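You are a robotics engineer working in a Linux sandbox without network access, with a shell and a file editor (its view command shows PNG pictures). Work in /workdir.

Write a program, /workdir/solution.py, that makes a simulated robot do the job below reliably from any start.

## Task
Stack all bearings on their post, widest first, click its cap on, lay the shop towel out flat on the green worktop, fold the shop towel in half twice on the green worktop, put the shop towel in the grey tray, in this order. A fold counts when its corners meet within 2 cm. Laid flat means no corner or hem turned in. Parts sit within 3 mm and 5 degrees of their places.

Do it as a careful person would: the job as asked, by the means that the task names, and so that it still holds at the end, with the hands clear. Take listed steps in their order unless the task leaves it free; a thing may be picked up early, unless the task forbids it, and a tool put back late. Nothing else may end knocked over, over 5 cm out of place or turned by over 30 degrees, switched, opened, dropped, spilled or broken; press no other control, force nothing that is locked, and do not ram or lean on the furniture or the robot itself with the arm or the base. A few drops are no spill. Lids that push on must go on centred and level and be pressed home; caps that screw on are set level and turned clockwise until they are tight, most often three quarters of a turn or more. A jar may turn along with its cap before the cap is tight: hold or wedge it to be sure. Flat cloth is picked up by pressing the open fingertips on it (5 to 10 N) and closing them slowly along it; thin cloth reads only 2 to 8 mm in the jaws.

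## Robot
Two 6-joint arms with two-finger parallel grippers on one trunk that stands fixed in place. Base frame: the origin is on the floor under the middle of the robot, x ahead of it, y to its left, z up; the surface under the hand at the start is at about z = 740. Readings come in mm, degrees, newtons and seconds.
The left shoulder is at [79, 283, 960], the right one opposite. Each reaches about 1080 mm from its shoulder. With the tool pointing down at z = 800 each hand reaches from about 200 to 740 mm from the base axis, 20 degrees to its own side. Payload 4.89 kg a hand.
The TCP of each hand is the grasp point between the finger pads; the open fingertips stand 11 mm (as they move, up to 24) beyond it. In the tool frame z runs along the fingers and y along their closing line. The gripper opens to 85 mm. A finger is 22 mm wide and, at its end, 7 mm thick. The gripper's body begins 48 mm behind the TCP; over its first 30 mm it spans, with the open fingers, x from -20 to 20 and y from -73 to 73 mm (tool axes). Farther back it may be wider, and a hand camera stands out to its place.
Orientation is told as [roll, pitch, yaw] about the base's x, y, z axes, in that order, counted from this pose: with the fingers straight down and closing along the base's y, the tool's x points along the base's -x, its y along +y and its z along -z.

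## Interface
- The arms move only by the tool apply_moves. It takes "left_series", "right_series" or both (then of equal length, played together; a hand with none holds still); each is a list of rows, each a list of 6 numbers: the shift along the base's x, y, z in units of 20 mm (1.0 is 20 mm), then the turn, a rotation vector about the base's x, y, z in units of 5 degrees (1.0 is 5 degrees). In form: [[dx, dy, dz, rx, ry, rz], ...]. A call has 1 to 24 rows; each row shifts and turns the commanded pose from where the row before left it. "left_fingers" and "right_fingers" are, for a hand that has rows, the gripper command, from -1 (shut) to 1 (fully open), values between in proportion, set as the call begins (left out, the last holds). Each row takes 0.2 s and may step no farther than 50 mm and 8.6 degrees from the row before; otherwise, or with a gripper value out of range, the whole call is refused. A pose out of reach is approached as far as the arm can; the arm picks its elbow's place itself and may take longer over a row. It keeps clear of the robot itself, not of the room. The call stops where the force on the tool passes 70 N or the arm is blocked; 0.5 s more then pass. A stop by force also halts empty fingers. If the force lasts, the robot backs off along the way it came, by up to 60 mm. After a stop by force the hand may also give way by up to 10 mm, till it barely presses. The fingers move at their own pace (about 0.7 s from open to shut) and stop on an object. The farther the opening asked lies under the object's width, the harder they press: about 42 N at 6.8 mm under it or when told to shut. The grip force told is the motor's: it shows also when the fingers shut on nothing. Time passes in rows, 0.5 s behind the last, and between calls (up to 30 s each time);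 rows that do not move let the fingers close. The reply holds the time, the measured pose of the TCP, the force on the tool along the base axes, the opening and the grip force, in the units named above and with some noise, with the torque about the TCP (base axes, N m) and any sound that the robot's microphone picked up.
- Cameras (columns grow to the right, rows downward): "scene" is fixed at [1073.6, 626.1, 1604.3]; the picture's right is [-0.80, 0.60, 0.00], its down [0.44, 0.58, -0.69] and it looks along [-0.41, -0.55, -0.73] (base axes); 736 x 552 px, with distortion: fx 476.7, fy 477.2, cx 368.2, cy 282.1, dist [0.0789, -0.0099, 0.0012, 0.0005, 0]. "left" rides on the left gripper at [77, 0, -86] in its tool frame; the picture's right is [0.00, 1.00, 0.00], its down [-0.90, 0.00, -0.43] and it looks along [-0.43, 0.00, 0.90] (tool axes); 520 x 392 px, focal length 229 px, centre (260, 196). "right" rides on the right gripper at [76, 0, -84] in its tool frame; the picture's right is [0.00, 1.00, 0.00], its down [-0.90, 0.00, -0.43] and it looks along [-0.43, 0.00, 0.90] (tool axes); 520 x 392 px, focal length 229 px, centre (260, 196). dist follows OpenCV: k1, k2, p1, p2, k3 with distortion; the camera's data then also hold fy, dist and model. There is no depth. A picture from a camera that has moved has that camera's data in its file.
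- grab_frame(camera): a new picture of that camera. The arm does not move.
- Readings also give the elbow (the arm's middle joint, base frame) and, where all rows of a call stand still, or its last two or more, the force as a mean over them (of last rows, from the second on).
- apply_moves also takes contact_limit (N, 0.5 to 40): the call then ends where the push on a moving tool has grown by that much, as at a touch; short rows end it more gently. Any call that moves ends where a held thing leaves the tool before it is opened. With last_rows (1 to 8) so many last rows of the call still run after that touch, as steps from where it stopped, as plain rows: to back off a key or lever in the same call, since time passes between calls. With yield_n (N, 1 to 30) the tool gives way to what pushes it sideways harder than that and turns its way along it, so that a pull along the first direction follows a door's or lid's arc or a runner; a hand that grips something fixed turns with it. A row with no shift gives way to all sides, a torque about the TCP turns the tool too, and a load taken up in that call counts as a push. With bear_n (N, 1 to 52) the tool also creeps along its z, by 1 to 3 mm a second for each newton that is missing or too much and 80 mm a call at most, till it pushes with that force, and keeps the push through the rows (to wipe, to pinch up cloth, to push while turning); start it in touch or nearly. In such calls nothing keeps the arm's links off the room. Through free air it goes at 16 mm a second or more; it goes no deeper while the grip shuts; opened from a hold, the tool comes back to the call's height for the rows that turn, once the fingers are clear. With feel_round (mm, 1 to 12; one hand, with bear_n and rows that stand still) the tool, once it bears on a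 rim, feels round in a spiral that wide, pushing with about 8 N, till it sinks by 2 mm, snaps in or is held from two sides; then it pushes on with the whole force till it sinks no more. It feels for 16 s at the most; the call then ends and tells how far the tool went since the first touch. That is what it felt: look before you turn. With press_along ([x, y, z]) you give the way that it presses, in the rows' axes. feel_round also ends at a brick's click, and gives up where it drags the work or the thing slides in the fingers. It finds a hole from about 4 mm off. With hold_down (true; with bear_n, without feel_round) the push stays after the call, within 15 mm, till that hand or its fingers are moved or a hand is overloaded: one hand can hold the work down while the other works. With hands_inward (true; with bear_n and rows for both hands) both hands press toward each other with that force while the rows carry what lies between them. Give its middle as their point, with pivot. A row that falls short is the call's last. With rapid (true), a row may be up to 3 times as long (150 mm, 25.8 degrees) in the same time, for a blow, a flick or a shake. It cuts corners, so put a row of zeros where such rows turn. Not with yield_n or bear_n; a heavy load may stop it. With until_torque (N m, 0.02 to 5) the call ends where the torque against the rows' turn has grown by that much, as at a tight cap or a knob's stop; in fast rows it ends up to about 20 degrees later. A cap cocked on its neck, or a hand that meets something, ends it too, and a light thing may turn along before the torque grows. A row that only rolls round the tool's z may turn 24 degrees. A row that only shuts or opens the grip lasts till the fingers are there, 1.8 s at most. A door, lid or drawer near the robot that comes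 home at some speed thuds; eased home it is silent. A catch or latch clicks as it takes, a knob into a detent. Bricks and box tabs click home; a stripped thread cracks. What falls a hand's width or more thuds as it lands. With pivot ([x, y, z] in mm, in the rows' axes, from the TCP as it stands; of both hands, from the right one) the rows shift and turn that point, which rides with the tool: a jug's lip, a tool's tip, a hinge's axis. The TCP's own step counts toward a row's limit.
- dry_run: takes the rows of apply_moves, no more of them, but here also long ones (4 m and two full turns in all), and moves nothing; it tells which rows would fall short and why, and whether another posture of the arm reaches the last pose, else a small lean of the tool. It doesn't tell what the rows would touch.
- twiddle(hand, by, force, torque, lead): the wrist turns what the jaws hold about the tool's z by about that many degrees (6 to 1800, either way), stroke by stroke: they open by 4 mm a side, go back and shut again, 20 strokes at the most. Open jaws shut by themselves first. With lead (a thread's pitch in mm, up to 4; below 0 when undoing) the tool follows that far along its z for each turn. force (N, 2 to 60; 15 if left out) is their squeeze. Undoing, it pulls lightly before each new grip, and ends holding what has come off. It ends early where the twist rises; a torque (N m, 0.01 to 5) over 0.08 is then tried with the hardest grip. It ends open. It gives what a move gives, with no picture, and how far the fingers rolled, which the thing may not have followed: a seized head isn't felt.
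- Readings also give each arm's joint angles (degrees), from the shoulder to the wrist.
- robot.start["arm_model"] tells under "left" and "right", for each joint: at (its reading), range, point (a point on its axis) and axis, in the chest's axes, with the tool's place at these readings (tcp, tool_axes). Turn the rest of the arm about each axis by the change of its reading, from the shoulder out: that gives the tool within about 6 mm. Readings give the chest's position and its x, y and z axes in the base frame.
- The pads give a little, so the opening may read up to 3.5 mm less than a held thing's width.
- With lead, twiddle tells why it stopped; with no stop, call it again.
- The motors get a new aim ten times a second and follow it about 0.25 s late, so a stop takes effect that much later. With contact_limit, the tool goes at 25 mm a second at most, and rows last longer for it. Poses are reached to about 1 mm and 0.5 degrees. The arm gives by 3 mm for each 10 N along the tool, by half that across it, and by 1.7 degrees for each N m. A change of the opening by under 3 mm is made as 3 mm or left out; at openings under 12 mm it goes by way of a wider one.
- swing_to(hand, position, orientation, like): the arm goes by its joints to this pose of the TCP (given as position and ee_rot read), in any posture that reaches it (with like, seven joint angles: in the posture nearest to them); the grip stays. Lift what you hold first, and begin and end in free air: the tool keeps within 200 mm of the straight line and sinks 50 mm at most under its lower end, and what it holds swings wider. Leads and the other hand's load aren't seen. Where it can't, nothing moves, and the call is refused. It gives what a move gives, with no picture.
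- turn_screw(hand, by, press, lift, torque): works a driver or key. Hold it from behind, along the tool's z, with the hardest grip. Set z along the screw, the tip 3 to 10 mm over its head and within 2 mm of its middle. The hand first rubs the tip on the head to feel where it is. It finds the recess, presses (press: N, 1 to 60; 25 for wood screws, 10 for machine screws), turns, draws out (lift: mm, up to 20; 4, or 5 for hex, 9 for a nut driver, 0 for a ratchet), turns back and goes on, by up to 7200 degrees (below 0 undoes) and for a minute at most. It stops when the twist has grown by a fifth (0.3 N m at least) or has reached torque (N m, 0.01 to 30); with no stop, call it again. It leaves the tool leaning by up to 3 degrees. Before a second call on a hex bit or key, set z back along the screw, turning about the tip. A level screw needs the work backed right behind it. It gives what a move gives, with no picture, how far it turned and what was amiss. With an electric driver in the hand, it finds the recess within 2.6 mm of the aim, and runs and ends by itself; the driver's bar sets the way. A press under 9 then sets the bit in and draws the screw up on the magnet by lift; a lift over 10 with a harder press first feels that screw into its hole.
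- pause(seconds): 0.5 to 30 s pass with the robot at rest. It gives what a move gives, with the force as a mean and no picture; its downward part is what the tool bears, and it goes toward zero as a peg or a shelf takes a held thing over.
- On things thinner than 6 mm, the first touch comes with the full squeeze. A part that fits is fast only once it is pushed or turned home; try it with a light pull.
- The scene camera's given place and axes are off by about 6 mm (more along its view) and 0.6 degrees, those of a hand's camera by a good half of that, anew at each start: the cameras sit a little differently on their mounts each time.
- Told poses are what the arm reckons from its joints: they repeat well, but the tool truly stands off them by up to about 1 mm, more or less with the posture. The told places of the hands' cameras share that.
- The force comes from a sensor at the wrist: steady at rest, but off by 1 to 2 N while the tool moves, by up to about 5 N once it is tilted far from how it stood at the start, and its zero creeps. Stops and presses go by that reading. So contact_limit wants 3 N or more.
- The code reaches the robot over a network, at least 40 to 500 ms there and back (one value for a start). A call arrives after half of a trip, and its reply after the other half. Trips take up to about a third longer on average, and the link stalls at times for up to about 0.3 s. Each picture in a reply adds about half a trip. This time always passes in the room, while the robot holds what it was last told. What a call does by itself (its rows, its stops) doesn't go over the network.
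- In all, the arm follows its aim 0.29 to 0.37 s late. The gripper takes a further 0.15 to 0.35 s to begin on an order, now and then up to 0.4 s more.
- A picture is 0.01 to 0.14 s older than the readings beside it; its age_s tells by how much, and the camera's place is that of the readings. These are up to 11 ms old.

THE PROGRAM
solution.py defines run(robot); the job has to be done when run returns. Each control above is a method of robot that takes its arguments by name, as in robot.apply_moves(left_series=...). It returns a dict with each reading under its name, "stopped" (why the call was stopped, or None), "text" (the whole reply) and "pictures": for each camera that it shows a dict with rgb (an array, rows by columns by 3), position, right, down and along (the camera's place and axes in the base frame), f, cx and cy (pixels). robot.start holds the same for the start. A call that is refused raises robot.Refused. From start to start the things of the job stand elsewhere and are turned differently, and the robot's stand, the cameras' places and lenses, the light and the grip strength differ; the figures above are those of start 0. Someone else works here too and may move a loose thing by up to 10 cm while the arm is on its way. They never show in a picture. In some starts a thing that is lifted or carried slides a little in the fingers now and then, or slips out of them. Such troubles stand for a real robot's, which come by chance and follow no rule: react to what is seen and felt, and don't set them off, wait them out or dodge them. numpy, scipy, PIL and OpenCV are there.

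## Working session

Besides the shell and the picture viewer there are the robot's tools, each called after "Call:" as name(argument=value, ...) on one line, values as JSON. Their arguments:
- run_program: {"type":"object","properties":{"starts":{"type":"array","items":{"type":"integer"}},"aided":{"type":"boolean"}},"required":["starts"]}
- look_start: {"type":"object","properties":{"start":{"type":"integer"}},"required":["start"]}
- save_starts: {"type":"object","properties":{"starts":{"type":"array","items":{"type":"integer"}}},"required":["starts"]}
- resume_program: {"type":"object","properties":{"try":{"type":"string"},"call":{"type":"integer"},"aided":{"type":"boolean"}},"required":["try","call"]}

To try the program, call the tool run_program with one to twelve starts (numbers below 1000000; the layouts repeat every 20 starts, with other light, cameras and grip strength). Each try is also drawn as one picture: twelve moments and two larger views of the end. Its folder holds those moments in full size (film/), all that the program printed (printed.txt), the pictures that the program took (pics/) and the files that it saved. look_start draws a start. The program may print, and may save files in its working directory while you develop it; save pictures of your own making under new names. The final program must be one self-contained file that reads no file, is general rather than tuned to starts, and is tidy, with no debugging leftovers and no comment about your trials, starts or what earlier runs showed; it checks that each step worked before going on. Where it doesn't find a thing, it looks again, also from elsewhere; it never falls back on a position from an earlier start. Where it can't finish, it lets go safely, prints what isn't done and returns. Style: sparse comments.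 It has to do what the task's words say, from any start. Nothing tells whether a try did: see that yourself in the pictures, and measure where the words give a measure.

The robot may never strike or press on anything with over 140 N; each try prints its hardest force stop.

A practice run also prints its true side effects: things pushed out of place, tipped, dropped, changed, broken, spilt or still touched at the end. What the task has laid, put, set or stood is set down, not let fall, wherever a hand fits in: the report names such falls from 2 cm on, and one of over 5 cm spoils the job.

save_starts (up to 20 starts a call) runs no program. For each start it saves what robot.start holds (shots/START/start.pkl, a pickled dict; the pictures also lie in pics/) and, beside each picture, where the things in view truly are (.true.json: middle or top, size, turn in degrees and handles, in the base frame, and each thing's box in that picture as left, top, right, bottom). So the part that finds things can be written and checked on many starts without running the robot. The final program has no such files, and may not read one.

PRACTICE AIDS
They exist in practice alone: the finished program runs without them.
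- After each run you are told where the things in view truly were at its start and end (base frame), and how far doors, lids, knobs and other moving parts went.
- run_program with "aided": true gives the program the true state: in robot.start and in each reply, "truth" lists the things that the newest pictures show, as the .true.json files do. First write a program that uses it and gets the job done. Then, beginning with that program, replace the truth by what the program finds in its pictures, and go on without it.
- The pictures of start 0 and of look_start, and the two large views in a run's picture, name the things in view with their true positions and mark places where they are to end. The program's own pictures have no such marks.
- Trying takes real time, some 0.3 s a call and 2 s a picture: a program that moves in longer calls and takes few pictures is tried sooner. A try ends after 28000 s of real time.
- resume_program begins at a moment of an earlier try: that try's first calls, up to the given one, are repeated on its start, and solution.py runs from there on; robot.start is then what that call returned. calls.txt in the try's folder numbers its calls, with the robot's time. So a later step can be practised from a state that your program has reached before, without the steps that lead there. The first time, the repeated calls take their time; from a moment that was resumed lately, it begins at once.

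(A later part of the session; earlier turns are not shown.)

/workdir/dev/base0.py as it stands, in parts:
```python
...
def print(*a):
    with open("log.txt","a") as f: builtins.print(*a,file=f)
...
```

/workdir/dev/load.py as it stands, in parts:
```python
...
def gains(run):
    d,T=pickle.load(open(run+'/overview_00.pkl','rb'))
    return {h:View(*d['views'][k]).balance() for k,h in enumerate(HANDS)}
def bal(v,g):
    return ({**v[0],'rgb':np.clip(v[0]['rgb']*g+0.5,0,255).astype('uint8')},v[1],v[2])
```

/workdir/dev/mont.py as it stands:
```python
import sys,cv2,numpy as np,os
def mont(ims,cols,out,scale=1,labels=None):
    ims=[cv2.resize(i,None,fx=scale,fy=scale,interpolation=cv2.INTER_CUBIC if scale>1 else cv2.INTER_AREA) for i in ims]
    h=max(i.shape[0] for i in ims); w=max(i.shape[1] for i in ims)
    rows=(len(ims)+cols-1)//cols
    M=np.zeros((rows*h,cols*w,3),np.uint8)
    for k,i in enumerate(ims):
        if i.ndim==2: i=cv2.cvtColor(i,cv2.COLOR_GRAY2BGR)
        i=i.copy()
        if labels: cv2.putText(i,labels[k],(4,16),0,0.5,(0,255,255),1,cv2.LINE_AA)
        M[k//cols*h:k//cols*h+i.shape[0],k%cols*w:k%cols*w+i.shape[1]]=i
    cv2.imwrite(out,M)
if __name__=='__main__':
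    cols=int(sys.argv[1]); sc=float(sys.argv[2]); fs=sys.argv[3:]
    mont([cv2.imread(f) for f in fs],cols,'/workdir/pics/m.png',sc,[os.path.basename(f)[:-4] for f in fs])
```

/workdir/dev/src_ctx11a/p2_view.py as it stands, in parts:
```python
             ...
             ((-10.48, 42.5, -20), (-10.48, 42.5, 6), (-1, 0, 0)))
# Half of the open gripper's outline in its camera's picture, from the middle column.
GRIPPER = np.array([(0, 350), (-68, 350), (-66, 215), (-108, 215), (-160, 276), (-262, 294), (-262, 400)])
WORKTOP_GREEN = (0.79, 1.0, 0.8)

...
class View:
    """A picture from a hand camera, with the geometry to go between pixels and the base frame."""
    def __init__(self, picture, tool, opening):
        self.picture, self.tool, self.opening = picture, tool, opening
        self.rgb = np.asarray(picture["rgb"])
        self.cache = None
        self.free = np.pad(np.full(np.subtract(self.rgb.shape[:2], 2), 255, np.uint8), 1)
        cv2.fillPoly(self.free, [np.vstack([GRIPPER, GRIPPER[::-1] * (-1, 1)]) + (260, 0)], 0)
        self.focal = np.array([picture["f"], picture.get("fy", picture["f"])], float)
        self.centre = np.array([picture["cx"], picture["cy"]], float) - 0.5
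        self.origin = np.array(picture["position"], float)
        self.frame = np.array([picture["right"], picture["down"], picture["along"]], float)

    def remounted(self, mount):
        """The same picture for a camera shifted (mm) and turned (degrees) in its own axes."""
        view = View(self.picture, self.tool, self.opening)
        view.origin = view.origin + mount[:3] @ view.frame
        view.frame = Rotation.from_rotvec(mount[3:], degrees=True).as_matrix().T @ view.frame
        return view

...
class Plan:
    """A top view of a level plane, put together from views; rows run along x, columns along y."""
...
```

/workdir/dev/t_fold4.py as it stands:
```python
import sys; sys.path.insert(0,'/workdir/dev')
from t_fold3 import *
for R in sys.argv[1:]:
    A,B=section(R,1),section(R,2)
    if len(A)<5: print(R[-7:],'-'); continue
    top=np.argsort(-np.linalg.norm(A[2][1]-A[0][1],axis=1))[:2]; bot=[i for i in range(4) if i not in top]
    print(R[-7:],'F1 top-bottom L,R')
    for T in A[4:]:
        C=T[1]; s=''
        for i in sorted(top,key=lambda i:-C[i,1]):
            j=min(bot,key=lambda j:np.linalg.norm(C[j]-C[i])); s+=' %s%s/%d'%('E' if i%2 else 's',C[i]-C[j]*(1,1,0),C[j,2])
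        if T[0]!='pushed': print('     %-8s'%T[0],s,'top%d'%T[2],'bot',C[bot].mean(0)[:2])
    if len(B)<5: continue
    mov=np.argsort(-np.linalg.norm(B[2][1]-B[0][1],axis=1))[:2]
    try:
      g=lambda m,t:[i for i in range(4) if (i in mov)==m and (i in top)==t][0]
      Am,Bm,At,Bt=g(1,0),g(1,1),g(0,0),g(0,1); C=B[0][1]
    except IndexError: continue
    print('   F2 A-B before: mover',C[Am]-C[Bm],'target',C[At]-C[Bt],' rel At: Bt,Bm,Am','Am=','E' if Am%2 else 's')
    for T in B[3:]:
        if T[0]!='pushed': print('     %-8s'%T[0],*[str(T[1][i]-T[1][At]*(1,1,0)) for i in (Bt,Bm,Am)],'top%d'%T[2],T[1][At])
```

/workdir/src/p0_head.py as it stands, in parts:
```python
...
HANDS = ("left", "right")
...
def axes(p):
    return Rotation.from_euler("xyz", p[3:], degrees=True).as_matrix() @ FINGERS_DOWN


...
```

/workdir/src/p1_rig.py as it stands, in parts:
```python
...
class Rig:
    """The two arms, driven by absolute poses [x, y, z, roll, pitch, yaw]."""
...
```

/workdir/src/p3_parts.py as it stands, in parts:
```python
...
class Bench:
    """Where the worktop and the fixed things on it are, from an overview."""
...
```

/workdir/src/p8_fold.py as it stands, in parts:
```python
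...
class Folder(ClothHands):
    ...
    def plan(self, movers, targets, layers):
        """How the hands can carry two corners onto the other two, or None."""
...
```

```bash
cd /workdir && ls -d runs/030_* && W=150 dev/lg.sh "^GAPS|^draw|^stow|^carry" runs/030_* | grep -v "fold1\|slid\|smoothed1"; grep -n "def stow" -B60 -A40 dev/src_ctx10a/p8_fold.py | sed -n 1,120p
```

```text
runs/030_start0
runs/030_start1
runs/030_start12
runs/030_start15
runs/030_start16
runs/030_start17
runs/030_start2
runs/030_start3
runs/030_start4
runs/030_start5
runs/030_start8
runs/030_start9
== runs/030_start0
== runs/030_start1
== runs/030_start12
GAPS fold2 [10 12 19 20 22 25] 0.26
GAPS smoothed2 [ 9 10 10 15 18 22] 0.26
draw [ 417.4 -133.5] [-0.7 -0.7] [ 434.8 -115.8 764 4.8 0 -44.6] [ 430.1 -571.3 788 0 0 30 ]
GAPS pinched [ 8 8 15 19 21 24] 0.25
GAPS leg [ 2 6 133 133 137 138] 0.29
GAPS leg [ 4 5 271 273 273 275] 0.32
GAPS leg [ 3 17 346 346 362 362] 0.31
GAPS leg [ 12 15 342 354 355 367] 0.32
GAPS tray [ 12 14 343 355 355 367] 0.33
== runs/030_start15
== runs/030_start16
GAPS fold2 [ 4 8 8 18 22 23] 0.27
GAPS smoothed2 [ 5 8 8 18 22 23] 0.27
draw [ 424 -108.6] [-0.7 -0.7] [439.8 -92.4 764 4.8 0 -44.3] [ 509.1 -556.2 788 0 0 0.7]
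GAPS pinched [ 8 16 17 23 30 34] 0.26
GAPS leg [ 7 17 108 110 117 119] 0.31
GAPS leg [ 14 17 228 232 234 239] 0.38
GAPS leg [ 18 19 293 296 300 303] 0.41
GAPS leg [ 17 24 277 278 297 299] 0.43
GAPS tray [ 12 24 297 309 318 329] 0.44
== runs/030_start17
GAPS fold2 [ 5 7 7 20 26 26] 0.26
GAPS smoothed2 [ 8 8 9 25 28 32] 0.26
draw [ 444.7 -229.5] [-0.7 -0.8] [ 459.9 -212.1 764 4.8 0 -41.3] [ 396.7 -643.2 788 0 0 10.1]
GAPS pinched [ 8 9 9 29 34 37] 0.25
GAPS leg [ 7 10 14 29 36 43] 0.24
GAPS leg [ 8 11 17 30 38 46] 0.24
GAPS leg [12 13 23 30 39 49] 0.23
GAPS leg [ 6 11 15 31 37 46] 0.25
GAPS tray [ 6 10 15 30 36 45] 0.27
== runs/030_start2
GAPS fold2 [18 19 21 21 29 35] 0.27
GAPS smoothed2 [18 18 21 22 29 36] 0.27
draw [ 436 -112.1] [-0.7 -0.7] [453.4 -94.2 764 4.8 0 -44.2] [ 424.7 -519.6 788 0 0 -8.2]
GAPS pinched [ 5 6 11 21 27 32] 0.25
GAPS leg [ 4 8 11 22 25 33] 0.24
GAPS leg [ 6 8 13 20 27 32] 0.23
GAPS leg [ 5 8 13 19 26 32] 0.21
GAPS leg [ 5 7 12 20 27 32] 0.25
GAPS tray [15 22 23 29 33 41] 0.27
== runs/030_start3
== runs/030_start4
GAPS fold2 [ 5 16 20 60 61 73] 0.26
GAPS smoothed2 [ 5 16 20 60 61 73] 0.26
draw [ 423 -112.8] [-0.7 -0.7] [439.8 -97.8 764 4.8 0 -48.3] [ 445.9 -571.3 788 0 0 -6.1]
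GAPS pinched [26 26 39 47 65 66] 0.25
GAPS leg [29 57 71 71 76 97] 0.25
GAPS leg [26 62 70 73 74 80] 0.24
GAPS leg [ 26 72 82 142 200 201] 0.26
GAPS leg [ 26 95 112 235 287 290] 0.31
GAPS tray [ 22 113 134 236 306 320] 0.32
== runs/030_start5
GAPS fold2 [ 4 6 9 45 47 47] 0.25
GAPS smoothed2 [ 4 6 9 31 33 34] 0.25
draw [ 451 -146.2] [-0.4 -0.9] [ 461.6 -124.8 764 4.8 0 -26.3] [ 484.9 -613.3 788 0 0 45 ]
GAPS pinched [ 7 10 12 13 23 25] 0.24
GAPS leg [ 7 10 13 13 23 25] 0.24
GAPS leg [ 7 10 11 14 23 25] 0.24
GAPS leg [ 7 10 11 14 23 25] 0.2
GAPS leg [ 6 10 11 13 23 24] 0.26
GAPS tray [ 8 17 21 22 25 33] 0.27
== runs/030_start8
GAPS fold2 [ 6 7 11 12 13 18] 0.25
GAPS smoothed2 [ 4 11 13 15 16 17] 0.26
draw [ 432.9 -178.2] [-0.7 -0.7] [ 448.2 -160.9 764 4.8 0 -41.4] [ 592.5 -674.2 788 0 0 59.3]
GAPS pinched [2 4 5 6 7 7] 0.25
GAPS leg [2 4 4 6 6 7] 0.24
GAPS leg [2 4 5 6 7 8] 0.24
GAPS leg [2 4 5 6 7 8] 0.21
GAPS leg [2 4 5 6 7 8] 0.26
GAPS tray [ 6 10 16 18 19 20] 0.27
== runs/030_start9
GAPS fold2 [ 4 10 12 20 21 24] 0.26
GAPS smoothed2 [ 4 10 12 20 21 24] 0.26
draw [ 442.6 -174.4] [-0.6 -0.8] [ 457.8 -156 764 4.8 0 -39.7] [ 393.6 -596.8 788 0 0 -5.1]
GAPS pinched [ 6 27 27 27 31 43] 0.26
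GAPS leg [ 7 26 31 62 64 88] 0.26
GAPS leg [ 6 28 32 50 55 82] 0.25
GAPS leg [ 6 27 32 185 186 197] 0.25
GAPS leg [ 6 28 33 292 292 296] 0.31
GAPS tray [ 30 39 46 307 317 334] 0.32
129-        return None
130-
131-    def way_in(self, middle):
132-        """The diagonal along which to enter the tray from a place, and where to line up for it."""
133-        tray = self.bench.tray
134-        square = TOWEL / 4 * SQUARE @ tray.axes
135-        ways = [(way, tray.centre - 290 * way) for way in SQUARE @ tray.axes / np.sqrt(2)]
136-        return max(ways, key=lambda w: min(self.bench.clearance(w[1] + square).min(), 0) - 0.5 * norm(w[1] - middle))
137-
138-    def drawing(self, start, outward):
139-        """Legs of the hand's way from a pinch at the towel's corners: swing round, line up, over the rim, and down."""
140-        tray, first = self.bench.tray, heading(outward)
141-        middle = start[:2] - LEASH * outward
142-        way, line_up = self.way_in(middle)
143-        if outside(tray, start) < 0:
144-            way = max(SQUARE @ tray.axes / np.sqrt(2), key=lambda w: w @ outward)
145-        last = first + wrap(heading(way) - first)
146-
147-        def at(centre, angle, lift):
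148-            return pose(centre + LEASH * direction(angle), TOUCH + lift, start[5] + angle - first)
149-
150-        entry = [at(tray.centre - 100 * way, last, 62), at(tray.centre + 8 * way, last, 24)]
151-        if outside(tray, start) < 0:
152-            return [at(middle, first, 55), at(tray.centre - 40 * way, last, 55), entry[1]]
153-        bearing = first + wrap(heading(line_up - middle + 60 * way) - first)
154-        swung = bearing + np.clip(wrap(last - bearing), -20, 20)
155-        swing = [at(middle + 0.25 * t * (line_up - middle), first + t * (swung - first), 14 + 41 * min(1, 2 * t)) for t in eased(16)]
156-        return [swing, at(line_up, last, 60), *entry]
157-
158-    def draw_in(self, cloth, outward):
159-        """Takes the folded towel by its four corners and draws it into the tray; gives where those then point."""
160-        rig, bench = self.rig, self.bench
161-        corner = min(cloth.frame, key=lambda c: c.inward @ outward)
162-        outward = -corner.inward
163-        holds = {"right": hold_at(corner.tip + min(corner.blunt, 8) / 2 * corner.inward, corner.inward, 21, 50, 4)}
164-        legs = self.drawing(pose(holds["right"].xy, 0), outward)
165-        poses = self.arrange(holds, {"right": legs[-1][5]},
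166-                             lambda p: {"right": [np.atleast_2d(leg)[-1] for leg in self.drawing(p["right"], outward)]})
167-        dbg("draw", corner.tip, outward, poses and poses["right"], legs[-1])
168-        watch = pose((bench.tray.centre[0], bench.tray.centre[1] + 560), 1120, -90, -25)
169-        if not poses or not self.go({"left": watch, "right": shifted(poses["right"], dz=HOVER)}, {"right": 50}):
170-            return outward
171-        if self.pinch(holds, poses):
172-            dbg_corners(rig, "pinched")
173-            dbg_gaps("pinched")
174-            legs, yaw = self.drawing(rig.pose("right"), outward), rig.pose("right")[5]
175-            for _ in range(8):
176-                if not legs or not self.has_cloth("right"):
177-                    break
178-                leg = legs.pop(0)
179-                rig.follow({"right": leg}) if np.ndim(leg) == 2 else self.glide({"right": leg}, 10)
180-                views = [rig.look(hand) for hand in HANDS]
181-                dbg_views("draw", views, mount=rig.mount)
182-                dbg_gaps("leg")
183-                if bench.find_tray(views):
184-                    legs = self.drawing(rig.pose("right"), turned(outward, rig.pose("right")[5] - yaw))
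185-            outward = turned(outward, rig.pose("right")[5] - yaw)
186-        self.let_go(["right"], 18)
187-        return outward
188-
189:    def stow(self, cloth):
190-        """Puts the folded towel in the tray; True if it then lies there, still folded."""
191-        rig, bench, outward = self.rig, self.bench, -cloth.frame[0].inward
192-        for _ in range(2):
193-            self.go({"right": pose(bench.tray.centre + (40, 0), 1060, pitch=15)}, {"right": 85})
194-            bench.find_tray([rig.look("right")])
195-            outward = self.draw_in(cloth, outward)
196-            place = rig.pose("right")[:2] - LEASH * outward
197-            self.go({"right": pose(place + (40, 0), TOUCH + HOVER, pitch=15)}, {"right": 85})
198-            cloth = self.survey(4, place, [rig.look("right")])
199-            dbg_gaps("tray")
200-            if not has_size(cloth, TOWEL / 2, TOWEL / 2):
201-                return False
202-            dbg("   in tray", outside(bench.tray, cloth.edge).max())
203-            if outside(bench.tray, cloth.edge).max() < 0:
204-                return True
205-        return False
```

```bash
cd /workdir && python dev/t_fold4.py runs/030_start{12,16,17,2,4,5,8,9} | grep -v "F1\|bot"; python dev/t_fold4.py runs/031_start* | grep -v "bot \|F1"
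```

```text
   F2 A-B before: mover [  3.  15. -14.] target [-2. -3.  1.]  rel At: Bt,Bm,Am Am= s
     landed   [6. 5. 8.] [ 23. -13.  37.] [35. -9. 22.] top40 [438.  71.  12.]
     survey   [8. 6. 6.] [  2. -12.   9.] [ 22. -11.   7.] top27 [436.  71.   9.]
     survey   [8. 5. 2.] [ -4. -14.   1.] [-2. -9.  8.] top33 [435.  72.   4.]
   F2 A-B before: mover [ 2.  6. -1.] target [ 1.  2. -1.]  rel At: Bt,Bm,Am Am= E
     landed   [-1. -1.  1.] [34. -1. 33.] [17. 15. 32.] top43 [442. -97.   0.]
     survey   [-3. -3.  1.] [-19. -12.   3.] [-3.  3.  7.] top24 [442. -97.   0.]
     survey   [-3. -3.  2.] [-19. -12.   4.] [-3.  3.  7.] top24 [442. -97.   0.]
   F2 A-B before: mover [-2. -4. -3.] target [-6.  3. -3.]  rel At: Bt,Bm,Am Am= E
     landed   [ 5. -3.  3.] [35. -7. 44.] [ 33. -17.  32.] top45 [439. -21.   0.]
     survey   [ 5. -3.  3.] [-2. -4.  3.] [ 23. -10.   7.] top27 [439. -21.   0.]
     survey   [ 6. -3.  4.] [-2. -7.  3.] [  4. -31.   5.] top23 [436. -25.   0.]
   F2 A-B before: mover [-10. -13.  10.] target [-10.  -5. -16.]  rel At: Bt,Bm,Am Am= E
     landed   [13.  5. 18.] [35. 18. 27.] [45.  6. 31.] top41 [ 437. -105.    2.]
     survey   [12.  3. 16.] [ 2. 20.  8.] [27. -5. 11.] top32 [ 437. -105.    2.]
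     survey   [12.  2. 15.] [ 2. 20.  8.] [27. -6.  9.] top32 [ 437. -105.    2.]
   F2 A-B before: mover [-7.  1. -3.] target [ -1.  -6. -19.]  rel At: Bt,Bm,Am Am= E
     landed   [ 3.  6. 19.] [26. 11. 22.] [25.  8. 29.] top36 [ 445. -112.    0.]
     survey   [-3. -2.  4.] [-19.   0.   6.] [48. 15. 32.] top33 [ 445. -111.    0.]
     survey   [-3. -2.  4.] [-19.   0.   6.] [48. 15. 32.] top33 [ 445. -111.    0.]
   F2 A-B before: mover [ -9.  -5. -15.] target [ -1. -11.  -1.]  rel At: Bt,Bm,Am Am= E
     landed   [-4.  8.  5.] [28. 27. 41.] [49. 24. 22.] top42 [ 451. -144.    4.]
     survey   [-4.  8.  2.] [-4.  4.  3.] [28. 35. 18.] top35 [ 451. -144.    3.]
     survey   [-5.  8.  2.] [-5.  4.  3.] [16. 27. 15.] top34 [ 451. -144.    3.]
   F2 A-B before: mover [-4.  1. -3.] target [-6. -6. -9.]  rel At: Bt,Bm,Am Am= E
     landed   [ 7.  6. 17.] [21.  5. 37.] [21.  9. 29.] top44 [ 444. -162.    8.]
     survey   [ 4.  1. 11.] [-7. -2. 14.] [10.  5. 12.] top23 [ 443. -162.    6.]
     survey   [ 3. -2.  2.] [-11.  -7.   0.] [ -6. -15.   6.] top22 [ 443. -163.    0.]
   F2 A-B before: mover [-5.  1. -3.] target [ 1. -5. -1.]  rel At: Bt,Bm,Am Am= E
     landed   [0. 4. 5.] [27.  8. 41.] [32. 10. 31.] top42 [ 440. -162.    3.]
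     survey   [0. 3. 2.] [-2. -8.  5.] [20.  1.  6.] top24 [ 440. -162.    0.]
     survey   [0. 3. 2.] [-2. -8.  5.] [20.  1.  6.] top24 [ 440. -162.    0.]
   F2 A-B before: mover [  0.  16. -16.] target [ 4. 12.  7.]  rel At: Bt,Bm,Am Am= s
     landed   [  2. -11.  14.] [ 24. -15.  45.] [ 37. -11.  30.] top46 [449. 101.  17.]
     survey   [ -1. -12.  10.] [ -3. -15.  11.] [15. -6. 18.] top35 [448. 102.  16.]
     creased  [ -1. -12.   9.] [ -3. -15.  10.] [14. -6. 17.] top35 [447. 102.  16.]
     creased  [ -1. -12.   9.] [ -3. -15.  10.] [14. -6. 17.] top35 [447. 102.  16.]
     survey   [ -1. -12.   9.] [ -3. -15.  10.] [14. -6. 17.] top35 [447. 102.  16.]
     survey   [ -1. -13.   7.] [ -2. -16.   8.] [13. -6. 14.] top35 [446. 103.  14.]
start17 -
   F2 A-B before: mover [-13.   2.   2.] target [-15.  -9. -11.]  rel At: Bt,Bm,Am Am= s
     landed   [16. 12. 13.] [38. -8. 21.] [42. -1. 27.] top35 [437.  39.   4.]
     survey   [14. 13.  7.] [23.  6. 21.] [35. 24.  7.] top26 [437.  39.   0.]
     creased  [13. 15.  6.] [22.  8. 20.] [34. 27.  7.] top23 [430.  33.   0.]
     creased  [13. 15.  6.] [22.  8. 20.] [34. 27.  7.] top22 [430.  33.   0.]
     survey   [13. 15.  6.] [22.  8. 20.] [34. 27.  7.] top22 [430.  33.   0.]
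     survey   [13. 14.  6.] [14. 12. 22.] [34. 26.  6.] top23 [430.  34.   0.]
   F2 A-B before: mover [  0. -37.  -1.] target [ -9. -22.   0.]  rel At: Bt,Bm,Am Am= E
     landed   [13. 22.  2.] [72. 51.  4.] [55.  5. 22.] top43 [ 439. -123.    1.]
     survey   [13. 22.  2.] [73. 52.  4.] [45.  5. 11.] top41 [ 439. -123.    1.]
     creased  [13. 22.  2.] [73. 52.  4.] [45.  5. 11.] top40 [ 439. -123.    1.]
     creased  [13. 22.  2.] [73. 52.  4.] [45.  5. 11.] top40 [ 439. -123.    1.]
     survey   [13. 22.  2.] [73. 52.  4.] [45.  5. 11.] top40 [ 439. -123.    1.]
     survey   [13. 22.  2.] [73. 52.  4.] [45.  5. 11.] top40 [ 439. -123.    1.]
start23 -
start27 -
start35 -
   F2 A-B before: mover [  5.   9. -15.] target [4. 2. 0.]  rel At: Bt,Bm,Am Am= s
     landed   [-4. -2. 12.] [24. -7. 44.] [ 33. -12.  21.] top45 [456.  77.  13.]
     survey   [-3. -4.  5.] [4. 4. 4.] [17.  0.  9.] top21 [454.  81.   5.]
     creased  [-3. -4.  5.] [4. 4. 4.] [17.  0.  9.] top21 [454.  81.   5.]
     creased  [-3. -4.  5.] [4. 4. 4.] [17.  0.  9.] top21 [454.  81.   5.]
     survey   [-3. -4.  5.] [4. 4. 4.] [17.  0.  9.] top21 [454.  81.   5.]
     survey   [-3. -4.  5.] [4. 4. 3.] [19.  7.  7.] top21 [454.  81.   4.]
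   F2 A-B before: mover [-2. 30.  4.] target [-1.  8.  8.]  rel At: Bt,Bm,Am Am= s
     landed   [ 5. -6.  6.] [120. -84.  11.] [33. -5. 36.] top37 [445.  73.  13.]
     survey   [ 4. -7.  7.] [121. -85.  10.] [18.  9.  5.] top23 [445.  73.  14.]
     creased  [ 4. -7.  7.] [121. -85.   9.] [18.  9.  5.] top24 [445.  73.  13.]
     creased  [ 4. -7.  7.] [120. -86.  10.] [18.  9.  5.] top27 [445.  73.  13.]
     survey   [ 4. -7.  7.] [120. -86.  10.] [18.  9.  5.] top27 [445.  73.  13.]
     survey   [ 4. -6.  7.] [120. -86.  10.] [18.  9.  5.] top27 [445.  73.  13.]
   F2 A-B before: mover [-13.   9.  -3.] target [-12.  -6.  -8.]  rel At: Bt,Bm,Am Am= E
     landed   [16.  8. 10.] [ 42. -15.  37.] [ 60. -12.  22.] top41 [454.  29.   3.]
     survey   [15.  8.  6.] [16. -5. 17.] [41. -7. 18.] top27 [454.  29.   2.]
     creased  [15.  8.  6.] [16. -5. 17.] [40. -6. 18.] top29 [454.  29.   2.]
     creased  [15.  8.  6.] [15. -5. 17.] [40. -6. 18.] top28 [454.  30.   2.]
     survey   [15.  8.  6.] [15. -5. 17.] [40. -6. 18.] top28 [454.  30.   2.]
     survey   [15.  8.  4.] [14. -3. 17.] [41. -5. 18.] top28 [454.  30.   2.]
   F2 A-B before: mover [ 4. -7.  1.] target [-1. -5. -7.]  rel At: Bt,Bm,Am Am= s
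     landed   [1. 4. 8.] [45. -8. 25.] [ 50. -10.  41.] top42 [442.  24.   0.]
     survey   [0. 5. 6.] [26. -2. 16.] [29. -5.  5.] top30 [442.  24.   0.]
     creased  [0. 5. 6.] [26. -2. 16.] [29. -5.  5.] top31 [442.  24.   0.]
     creased  [0. 5. 6.] [26. -2. 16.] [29. -5.  5.] top38 [442.  24.   0.]
     survey   [0. 5. 6.] [26. -2. 16.] [29. -5.  5.] top38 [442.  24.   0.]
     survey   [0. 5. 6.] [19.  3. 17.] [29. -5.  5.] top38 [442.  24.   0.]
```

```bash
cd /workdir && cat > dev/t_f2b.py <<'E'
import sys,pickle,cv2,glob,os,numpy as np
R=sys.argv[1]; k=int(sys.argv[2])
P=pickle.load(open(sorted(glob.glob(R+'/pinched_*.pkl'))[-1],'rb'))[0]['views']
C=pickle.load(open(sorted(glob.glob(R+'/corners_*.pkl'))[-1],'rb'))[0]['views']
C0=pickle.load(open(sorted(glob.glob(R+'/corners_*.pkl'))[-2],'rb'))[0]['views']
L=pickle.load(open(sorted(glob.glob(R+'/landed_*.pkl'))[-1],'rb'))[0]['views']
S=[f for f in sorted(glob.glob(R+'/survey_*.pkl')) if 0.2<pickle.load(open(f,'rb'))[1]['shop towel']['lies_open']<0.3 and int(f[-6:-4])>3][0]
e=pickle.load(open(S,'rb'))[0]['views']
z=lambda v:cv2.resize(v[0]['rgb'],(624,470),interpolation=cv2.INTER_CUBIC)
cv2.imwrite('/workdir/pics/m.png',np.vstack([np.hstack([z(C0[k]),z(P[k]),z(C[k])]),np.hstack([z(L[k]),z(e[0]),z(e[1])])])[...,::-1])
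E
python dev/t_f2b.py runs/032_start40 0
```

```text
(no output)
```

View /workdir/pics/m.png

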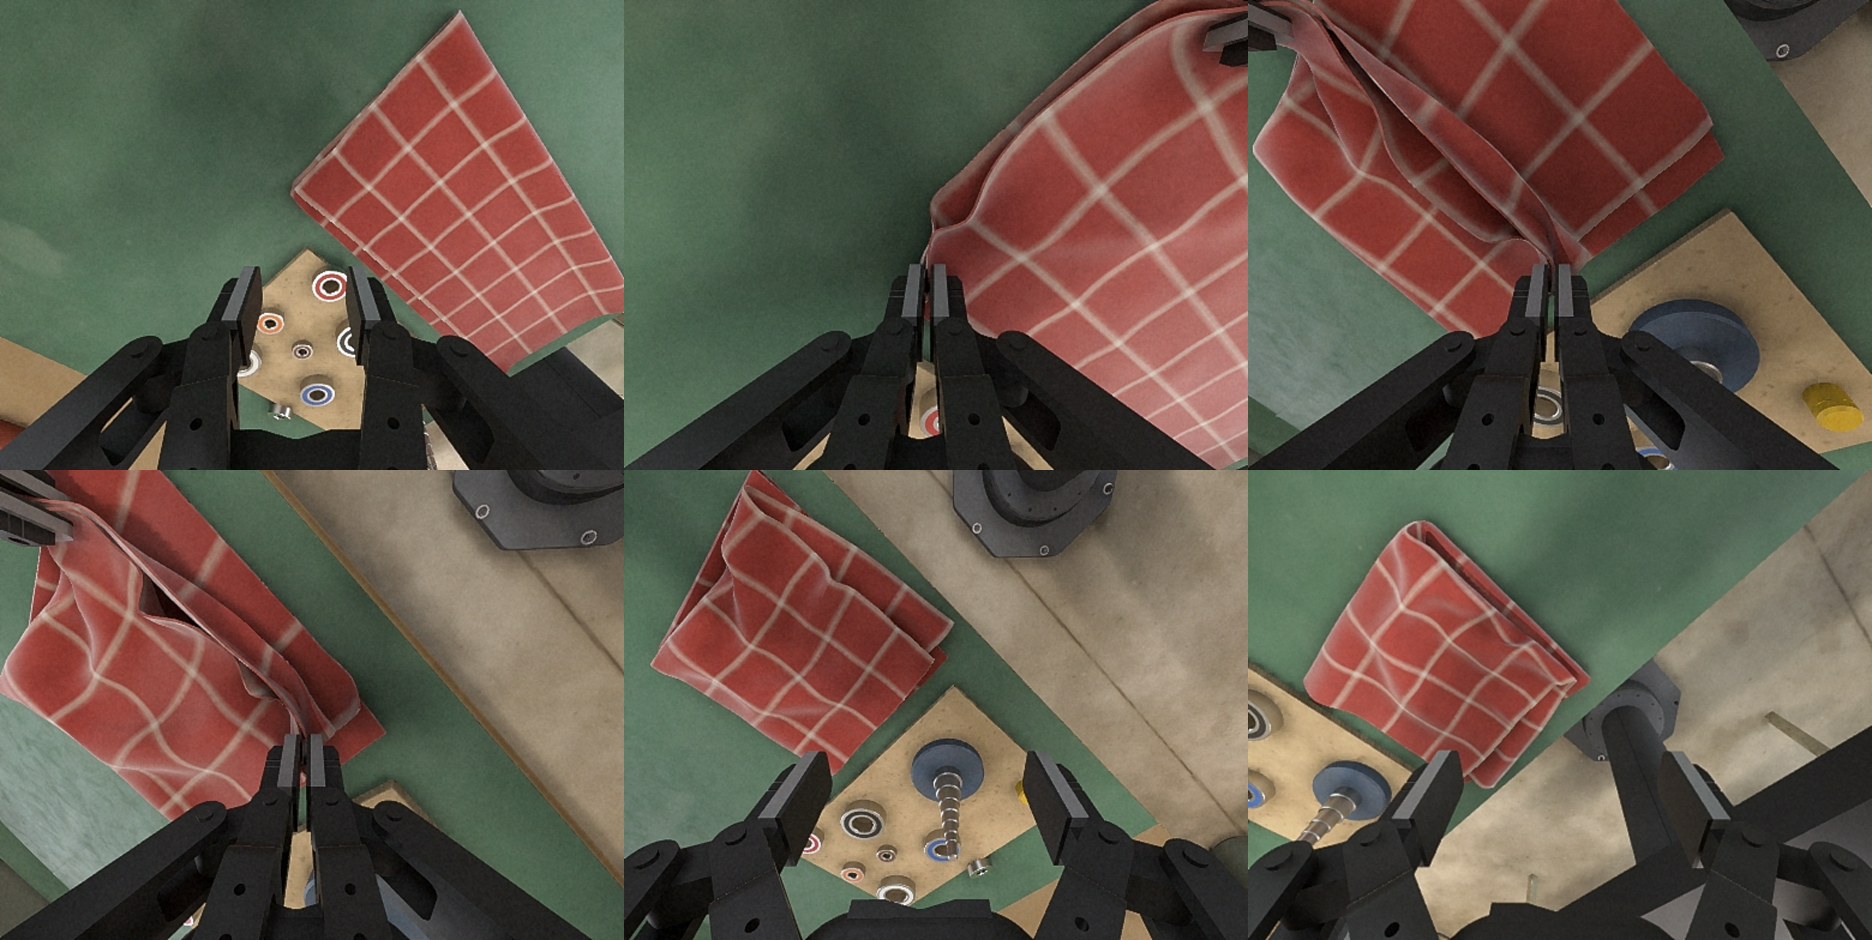

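```bash
cd /workdir && awk '/^fold 2/{f=1} f{print} /landed \(/{if(f) exit}' runs/032_start40/log.txt | cut -c1-260 | head -40
```

```text
fold 2 far [(135, 20), (45, 20)]
      mv 281.4 9 {'l': 40, 'r': 40}  |l [814.3  37.8 914.2   2.6  -0.3 134.4] F[-0.5 -0.3  0.1] o40.0/0 |r [ 813.5 -134.7  914.     2.3    0.3   45.1] F[-0.5 -1.3 -0.8] o40.0/0 
   TRUE seen [[821, 39, 748], [821, 44, 751], [433, 53, 741], [430, 32, 755]] 0.51 757.0
   seen (array([826.4,  49.7]), array([-2.5, -1.5]), 5, array([813.4,  37.1, 890.2]), 40.0) (array([ 824.8, -147. ]), array([ 0.5, -0.5]), 0, array([ 812.7, -134.1,  890. ]), 40.0) [-0.5 -0.3  0.1]
      mv 283.9 4 {'l': 40, 'r': 40}  |l [817.9  39.9 791.2   2.4   0.1 134.7] F[-0.1  0.   0.5] o40.0/0 |r [ 813.7 -137.4  791.3    2.1   -0.1   45.5] F[ 0.3 -0.8  0.2] o40.0/0 
      mv 285.6 3  {'contact_limit': 14} |l [817.8  40.1 768.9   2.4   0.1 134.8] F[-0.2  0.   0.9] o40.0/0 |r [ 812.8 -136.   769.     2.8   -0.2   45.5] F[-0.1  0.2  0.5] o40.0/0 
      mv 287.6 6  {'bear_n': 8} |l [818.4  40.2 763.8   2.6   0.2 134.7] F[-0.6  0.6  5.2] o40.9/0 |r [ 812.8 -136.1  762.7    2.7   -0.3   45.4] F[-1.7 -1.2  5.7] o40.9/1 
      mv 289.4 2 {'l': 33, 'r': 33} {'bear_n': 8} |l [815.5  37.6 764.5   2.9  -0.1 134.7] F[ 0.2 -0.7  8.5] o34.4/1 |r [ 811.5 -134.2  763.5    2.7    0.1   45.4] F[ 0.2 -2.2  6.4] o34.4/2 
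      mv 291.2 2 {'l': 26, 'r': 26} {'bear_n': 8} |l [813.3  35.6 765.3   2.9   0.2 134.7] F[ 1.6 -0.9  8.7] o26.8/1 |r [ 808.5 -131.3  764.1    3.1    0.    45.3] F[ 0.2 -2.1  9.8] o26.8/1 
      mv 292.9 2 {'l': 20, 'r': 20} {'bear_n': 8} |l [810.8  33.3 765.6   4.4  -0.1 134.8] F[1.1 0.  8.3] o18.7/0 |r [ 806.1 -129.7  764.6    4.3   -0.1   45.3] F[ 0.2 -0.5  7.7] o19.3/0 
      mv 294.9 2 {'l': 13, 'r': 13} {'bear_n': 8} |l [809.5  31.9 765.9   4.7   0.  134.9] F[1.2 0.4 9.5] o13.1/1 |r [ 804.3 -127.7  764.7    4.7    0.    45.3] F[ 0.5 -2.7  7.2] o12.1/0 
      mv 296.3 3 {'l': 0, 'r': 0} {'bear_n': 8} |l [804.4  28.2 766.2   4.5  -0.3 134.6] F[1.9 2.  7.2] o3.2/5 |r [ 801.  -124.7  765.1    4.9    0.    45.2] F[ 1.4 -2.5  6.7] o5.6/3 
      mv 298.3 2 {'l': 0, 'r': 0}  |l [803.3  27.6 776.    4.6  -0.4 134.6] F[ 0.   0.5 -0.3] o2.9/3 |r [ 799.  -124.   774.5    5.1    0.3   45.3] F[-0.6  0.6 -0.7] o5.2/2 
   TRUE pinched [[802, 26, 761], [802, 27, 760], [435, 51, 741], [432, 30, 755]] 0.5 775.0
   tips [801.8  26.4 752.1] [ 797.4 -122.6  750.6] 2.9 5.2 [ 0.   0.5 -0.3]
      mv 304.6 24   |l [525.1  31.5 817.3 -10.7   0.   43.9] F[ 0.1 -1.4  0.2] o3.2/4 |r [ 523.6 -125.1  816.2  -11.    -0.1  134.9] F[0.1 0.5 0.6] o2.9/21 
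   TRUE seen [[527, 31, 803], [527, 30, 802], [435, 51, 741], [432, 30, 755]] 0.29 816.0
   seen (array([426. ,  56.3]), array([2.5, 2.5]), 8, array([528.2,  28.3, 793.7]), 3.2) (array([ 426. , -147.9]), array([14., nan]), 1, array([ 526.8, -121.8,  792.7]), 2.9) [ 0.1 -1.4  0.2]
      mv 307.7 7   |l [456.   35.  785.7 -20.1  -0.1  43.9] F[ 0.4 -0.7  0.4] o3.2/5 |r [ 467.2 -128.4  785.6  -19.9    0.1  134.7] F[0.3 0.7 0.5] o2.9/20 
   TRUE landed [[460, 33, 772], [460, 31, 772], [433, 51, 741], [430, 31, 753]] 0.26 786.0
   landed (array([428.5,  56.2]), array([461.7,  29.1, 763.2]), 3.2) (array([ 440., -148.]), array([ 473. , -122.7,  763. ]), 2.9) [ 0.4 -0.7  0.4]
```

```bash
cd /workdir && for s in 40 42 44 47 50 51 54 58; do echo $s; awk '/^fold 2/{f=1} f&&/TRUE (seen|pinched)|   tips/{print; n++} n==3{exit}' runs/032_start$s/log.txt | cut -c1-200; done
```

```text
40
   TRUE seen [[821, 39, 748], [821, 44, 751], [433, 53, 741], [430, 32, 755]] 0.51 757.0
   TRUE pinched [[802, 26, 761], [802, 27, 760], [435, 51, 741], [432, 30, 755]] 0.5 775.0
   tips [801.8  26.4 752.1] [ 797.4 -122.6  750.6] 2.9 5.2 [ 0.   0.5 -0.3]
42
   TRUE seen [[432, -108, 750], [425, -120, 741], [822, -118, 741], [817, -92, 753]] 0.53 758.0
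   TRUE pinched [[434, -106, 750], [427, -118, 741], [795, -99, 751], [806, -88, 764]] 0.51 769.0
   tips [797.9  56.1 752.1] [797.5 -95.3 751.2] 2.8 2.4 [ 0.7 -0.3 -0.3]
44
   TRUE seen [[820, 90, 741], [813, 52, 752], [433, 69, 748], [439, 82, 758]] 0.52 758.0
   TRUE pinched [[799, 69, 750], [816, 51, 753], [434, 69, 748], [440, 82, 758]] 0.51 772.0
   tips [800.9  66.3 749.6] [796.  -89.1 750.6] 2.4 2.4 [-0.2  0.6  0.1]
47
   TRUE seen [[822, 103, 750], [812, 60, 752], [456, 82, 757], [440, 107, 748]] 0.52 763.0
   TRUE pinched [[801, 84, 769], [806, 59, 750], [457, 82, 757], [440, 107, 748]] 0.51 769.0
   tips [801.5  82.2 750.8] [796.7 -76.3 751.2] 1.9 3.1 [-0.3 -0.3 -0.3]
50
   TRUE seen [[824, 35, 743], [440, 35, 757], [431, 3, 743], [814, -3, 752]] 0.54 757.0
   TRUE pinched [[797, 14, 750], [440, 35, 757], [431, 3, 743], [809, 3, 764]] 0.53 764.0
   tips [796.7  13.1 750.4] [ 796.8 -147.9  751. ] 2.3 2.7 [-0.2  0.8 -0.5]
51
   TRUE seen [[820, -100, 743], [828, -119, 741], [432, -123, 744], [435, -107, 743]] 0.53 758.0
   TRUE pinched [[807, -90, 761], [801, -97, 751], [432, -123, 744], [435, -107, 743]] 0.5 770.0
   tips [798.1  49.8 750.8] [798.5 -98.4 751.7] 2.8 2.8 [ 1.   0.  -0.7]
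54
   TRUE seen [[431, 31, 751], [433, 37, 752], [818, 34, 746], [819, 13, 751]] 0.52 757.0
   TRUE pinched [[431, 31, 751], [433, 36, 752], [798, 11, 761], [809, 0, 766]] 0.5 769.0
   tips [795.9  10.8 750.9] [ 793.5 -132.2  752.3] 2.9 2.9 [-0.6  0.1 -0.5]
58
   TRUE seen [[431, -140, 743], [815, -141, 754], [822, -167, 741], [430, -170, 750]] 0.55 754.0
   TRUE pinched [[431, -140, 743], [808, -141, 765], [799, -149, 751], [431, -170, 750]] 0.54 766.0
   tips [798.8  12.5 752.1] [ 796.4 -151.7  751. ] 3.0 3.0 [ 0.3  0.2 -0.2]
```

```bash
cd /workdir && head -30 dev/m44.py; grep -n "" runs/032_start40/calls.txt | awk 'NR<4'; grep -n " 27[0-9]\.\| 28[01]\." runs/032_start40/calls.txt | head -40; grep -n "survey\|fold 2" runs/032_start40/log.txt | grep -v TRUE | cut -c1-200
```

```text
def tru(rig, tag):
    dbg_corners(rig, tag)
    return np.array(TRUTH['shop towel']['own_corners'], float)

def pat(job, hand, k, seconds):
    rig = job.rig
    C = tru(rig, 'before pat'); inward = unit(C.mean(0)[:2] - C[k, :2])
    p = job.stances(hand, hold_at(C[k, :2], inward, 38, 60, 0.6))[0]
    job.hover({hand: p}, {hand: 60})
    rig.move({hand: shifted(p, dz=25)}); rig.move({hand: shifted(p, dz=0)}, step=8)
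    rig.stay([hand], 4, bear_n=5)
    tru(rig, 'pressed')
    rig.robot.pause(seconds=seconds)
    rig.move({hand: shifted(p, dz=40)}, step=12)
    tru(rig, f'after pat {seconds}')

def repair(job, hand, k, tilt, release, contact=False):
    rig = job.rig
    C = tru(rig, 'before repair'); inward = unit(C.mean(0)[:2] - C[k, :2])
    hold = hold_at(C[k, :2], inward, 19, 44) if contact else hold_at(C[k, :2], inward, 18, 60, 0.6)
    p = job.stances(hand, hold)[0]
    job.hover({hand: p}, {hand: hold.width})
    if contact:
        job.pinch({hand: hold}, {hand: p}, 1)
    else:
        rig.move({hand: shifted(p, dz=30)}); rig.move({hand: shifted(p, dz=4)}, step=8)
        rig.grip({hand: 0})
    tru(rig, f'gripped {rig.opening(hand)} tips {tips(rig.pose(hand))}')
    if job.has_cloth(hand):
        roll = tilt * (direction(p[5] + 90) @ inward)
1:1 1.1 s apply_moves
2:2 1.3 s grab_frame
3:3 1.6 s grab_frame
162:162 272.2 s apply_moves
163:163 272.4 s grab_frame
164:164 273.8 s apply_moves
165:165 274.0 s grab_frame
166:166 277.9 s apply_moves
167:167 278.1 s dry_run
168:168 278.3 s dry_run
169:169 278.5 s dry_run
170:170 278.7 s dry_run
171:171 278.9 s dry_run
172:172 281.4 s apply_moves
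173:173 281.6 s grab_frame
174:174 281.9 s grab_frame
10:survey 0 13.4 0.25 0.77 [161. 233. 203. 207.] [ 0.  25.4 13.1 16.4] [ 725.  -210.1] 15.84 89.85
30:survey 1 52.6 0.74 0.87 [344. 395. 349. 383.] [ inf  4.8 15.3 36.6] [ 652.4 -179.9] 6.01 41.0
51:survey 2 93.1 0.89 0.96 [395. 365. 391. 360.] [1.3 4.5 0.  0. ] [ 629.1 -146.7] 0.33 23.52
71:survey 3 130.9 0.97 0.98 [400. 391. 390. 395.] [ 7.6  3.9  4.7 10.7] [ 634.5 -149.8] 0.0 25.49
93:survey 4 166.5 0.98 0.98 [400. 394. 392. 397.] [8.7 4.3 5.1 5.6] [ 634.5 -149.8] 0.0 25.49
123:survey 5 209.1 0.51 0.98 [400. 203. 401. 196.] [ 1.4  3.9  6.9 10.4] [ 728.6 -151.1] -0.68 25.72
149:survey 6 250.8 0.51 0.97 [399. 205. 402. 200.] [1.3 3.5 6.9 9.3] [ 728.9 -151.3] -0.5 24.79
164:survey 7 273.8 0.5 0.97 [204. 400. 197. 399.] [0.8 8.4 4.8 0. ] [627.6 -48. ] -0.4 19.49
167:fold 2 far [(135, 20), (45, 20)]
195:survey 8 318.4 0.26 0.9 [203. 223. 200. 189.] [ 0.  20.6  1.9 11.6] [524.5 -48.4] 4.91 8.27
213:survey 9 347.4 0.27 0.91 [208. 231. 207. 191.] [ 0.  23.5  2.5 17.6] [516.5 -48.5] 0.0 5.45
253:survey 10 400.7 0.27 0.9 [202. 213. 217. 187.] [ 2.3  3.8 12.4  0. ] [ 603.9 -527.6] 11.07 -60.15
291:survey 11 450.0 0.28 0.92 [208. 209. 219. 197.] [6.8 6.7 5.5 1.8] [ 596.8 -524.9] 7.85 -42.75
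```

```bash
cd /workdir && tail -25 dev/m44.py; grep -n "pickle\|workdir" dev/m1[0-5].py dev/m4[0-3].py dev/exp_common.py | head; cat dev/load.py
```

```text
        job.glide({hand: at(50, 100, roll)}, 8)
        if tilt < 20: job.glide({hand: at(110, 90, roll)}, 5); job.glide({hand: at(50, 100, roll)}, 5)
        tru(rig, 'up'); rig.look(hand)
        job.glide({hand: at(12 + 0.25 * release, release, roll)}, 8)
        tru(rig, f'down tips {tips(rig.pose(hand))}'); rig.look(hand)
    rig.grip({hand: 60})
    job.rise([hand])
    tru(rig, f'after repair {tilt} {release} {contact}')

def run(robot):
    dbg(time.time()); dbg_truth(robot.start)
    rig = Rig(robot)
    rig.grip(WIDE_OPEN)
    bench = Bench(overview(rig))
    job = Folder(rig, bench)
    job.go(PARK)
    pat(job, 'right', 0, 1); pat(job, 'right', 0, 20)
    repair(job, 'right', 0, 35, 25)
    job.go(PARK)
    repair(job, 'left', 3, 0, 45)
    repair(job, 'left', 2, 15, 40, True)
    job.go(PARK)
    repair(job, 'right', 1, 0, 14, True)
    cloth = job.survey()
    dbg(time.time())
import glob,sys,os,re
sys.path.insert(0,'/workdir/dev')
from mont import mont
exec(open('/workdir/dev/dbg.py').read())
def dbg(*a): print(*[round(float(x), 2) if isinstance(x, (float, _np.floating)) else x for x in a])
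exec(''.join(open(f).read() for f in sorted(glob.glob('/workdir/src/p*.py'))))
def gains(run):
    d,T=pickle.load(open(run+'/overview_00.pkl','rb'))
    return {h:View(*d['views'][k]).balance() for k,h in enumerate(HANDS)}
def bal(v,g):
    return ({**v[0],'rgb':np.clip(v[0]['rgb']*g+0.5,0,255).astype('uint8')},v[1],v[2])
```

```bash
cd /workdir && cp -r src dev/src_ctx12a && python3 - <<'E'
import re
p='src/p2_view.py'; s=open(p).read()
s=s.replace("""# Half of the open gripper's outline in its camera's picture, from the middle column.
GRIPPER = np.array([(0, 350), (-68, 350), (-66, 215), (-108, 215), (-160, 276), (-262, 294), (-262, 400)])
""","""# Half of the gripper's outline in its camera's picture, from the middle column: shut and open.
GRIPPER = np.array([[(0, 350), (0, 350), (0, 208), (-32, 208), (-82, 270), (-262, 378), (-262, 400)],
                    [(0, 350), (-68, 350), (-66, 215), (-108, 215), (-160, 276), (-262, 294), (-262, 400)]])
""")
s=s.replace("""        cv2.fillPoly(self.free, [np.vstack([GRIPPER, GRIPPER[::-1] * (-1, 1)]) + (260, 0)], 0)
""","""        half = (GRIPPER[0] + min(1.0, opening / 84) * (GRIPPER[1] - GRIPPER[0])).astype(int)
        cv2.fillPoly(self.free, [np.vstack([half, half[::-1] * (-1, 1)]) + (260, 0)], 0)
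""")
open(p,'w').write(s)
E
cat > dev/t_mask.py <<'E'
exec(open('/workdir/dev/load.py').read())
R='runs/032_start40/'
out=[]
for f in ('corners_02','corners_03','landed_01','survey_08'):
    d,T=pickle.load(open(R+f+'.pkl','rb'))
    for v in d['views'][:2]:
        V=View(*v); im=V.rgb.copy(); im[(V.free==0)]=im[(V.free==0)]//2+(0,0,100); out.append(im)
cv2.imwrite('pics/m.png',np.vstack([np.hstack(out[::2]),np.hstack(out[1::2])])[...,::-1])
E
python dev/t_mask.py
cat > dev/mkstate.py <<'E'
# usage: mkstate.py RUN  -> prints code that rebuilds rig calibration and bench without looking
exec(open('/workdir/dev/load.py').read())
import io,contextlib
R=sys.argv[1]
d,T=pickle.load(open(R+'/overview_00.pkl','rb')); g=gains(R)
with contextlib.redirect_stdout(io.StringIO()):
    views=[View(*(bal(v,g[HANDS[k%2]]) if k<2 else v)).remounted(d['mount'][HANDS[k%2]]) for k,v in enumerate(d['views'])]
    b=Bench(views)
box=lambda x:'Item(centre=np.array(%s), axes=np.array(%s), sides=np.array(%s), yaw=%s)'%(x.centre.round(2).tolist(),x.axes.round(5).tolist(),x.sides.round(1).tolist(),round(float(getattr(x,'yaw',0)),2))
print(f'''
def restore(robot):
    rig = Rig(robot)
    rig.mount = {{h: np.array(m) for h, m in {({h:m.round(3).tolist() for h,m in d['mount'].items()})}.items()}}
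    rig.gain = {{h: np.array(m) for h, m in {({h:m.round(3).tolist() for h,m in g.items()})}.items()}}
    b = Bench.__new__(Bench)
    b.plan = Plan.__new__(Plan); b.plan.low = np.array([0., -1200.]); b.plan.scale = 10.0
    b.room = np.full((200, 250), 500.0)
    b.front = {b.front}; b.worktop = {box(b.worktop)}
    b.board = {box(b.board)}
    b.tray = {box(b.tray)}
    b.post = np.array({b.post.round(1).tolist()})
    return rig, b
''')
E
python dev/mkstate.py runs/032_start40 > dev/state_032_40.py; cat dev/state_032_40.py
```

```text
def restore(robot):
    rig = Rig(robot)
    rig.mount = {h: np.array(m) for h, m in {'left': [2.188, -0.641, 0.595, 0.003, 0.215, 0.164], 'right': [0.706, -1.411, 3.177, -0.196, 0.068, -0.066]}.items()}
    rig.gain = {h: np.array(m) for h, m in {'left': [1.005, 1.0, 0.996], 'right': [1.001, 0.995, 1.003]}.items()}
    b = Bench.__new__(Bench)
    b.plan = Plan.__new__(Plan); b.plan.low = np.array([0., -1200.]); b.plan.scale = 10.0
    b.room = np.full((200, 250), 500.0)
    b.front = 400.0; b.worktop = Item(centre=np.array([774.0, -209.0]), axes=np.array([[1.0, 0.0], [0.0, 1.0]]), sides=np.array([748.0, 1238.0]), yaw=0.0)
    b.board = Item(centre=np.array([608.13, 180.05]), axes=np.array([[1.0, -0.00115], [0.00115, 1.0]]), sides=np.array([320.0, 210.0]), yaw=-0.07)
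    b.tray = Item(centre=np.array([604.27, -550.24]), axes=np.array([[0.99429, 0.10667], [-0.10667, 0.99429]]), sides=np.array([271.0, 271.0]), yaw=6.12)
    b.post = np.array([524.7, 139.5, 763.0])
    return rig, b
```

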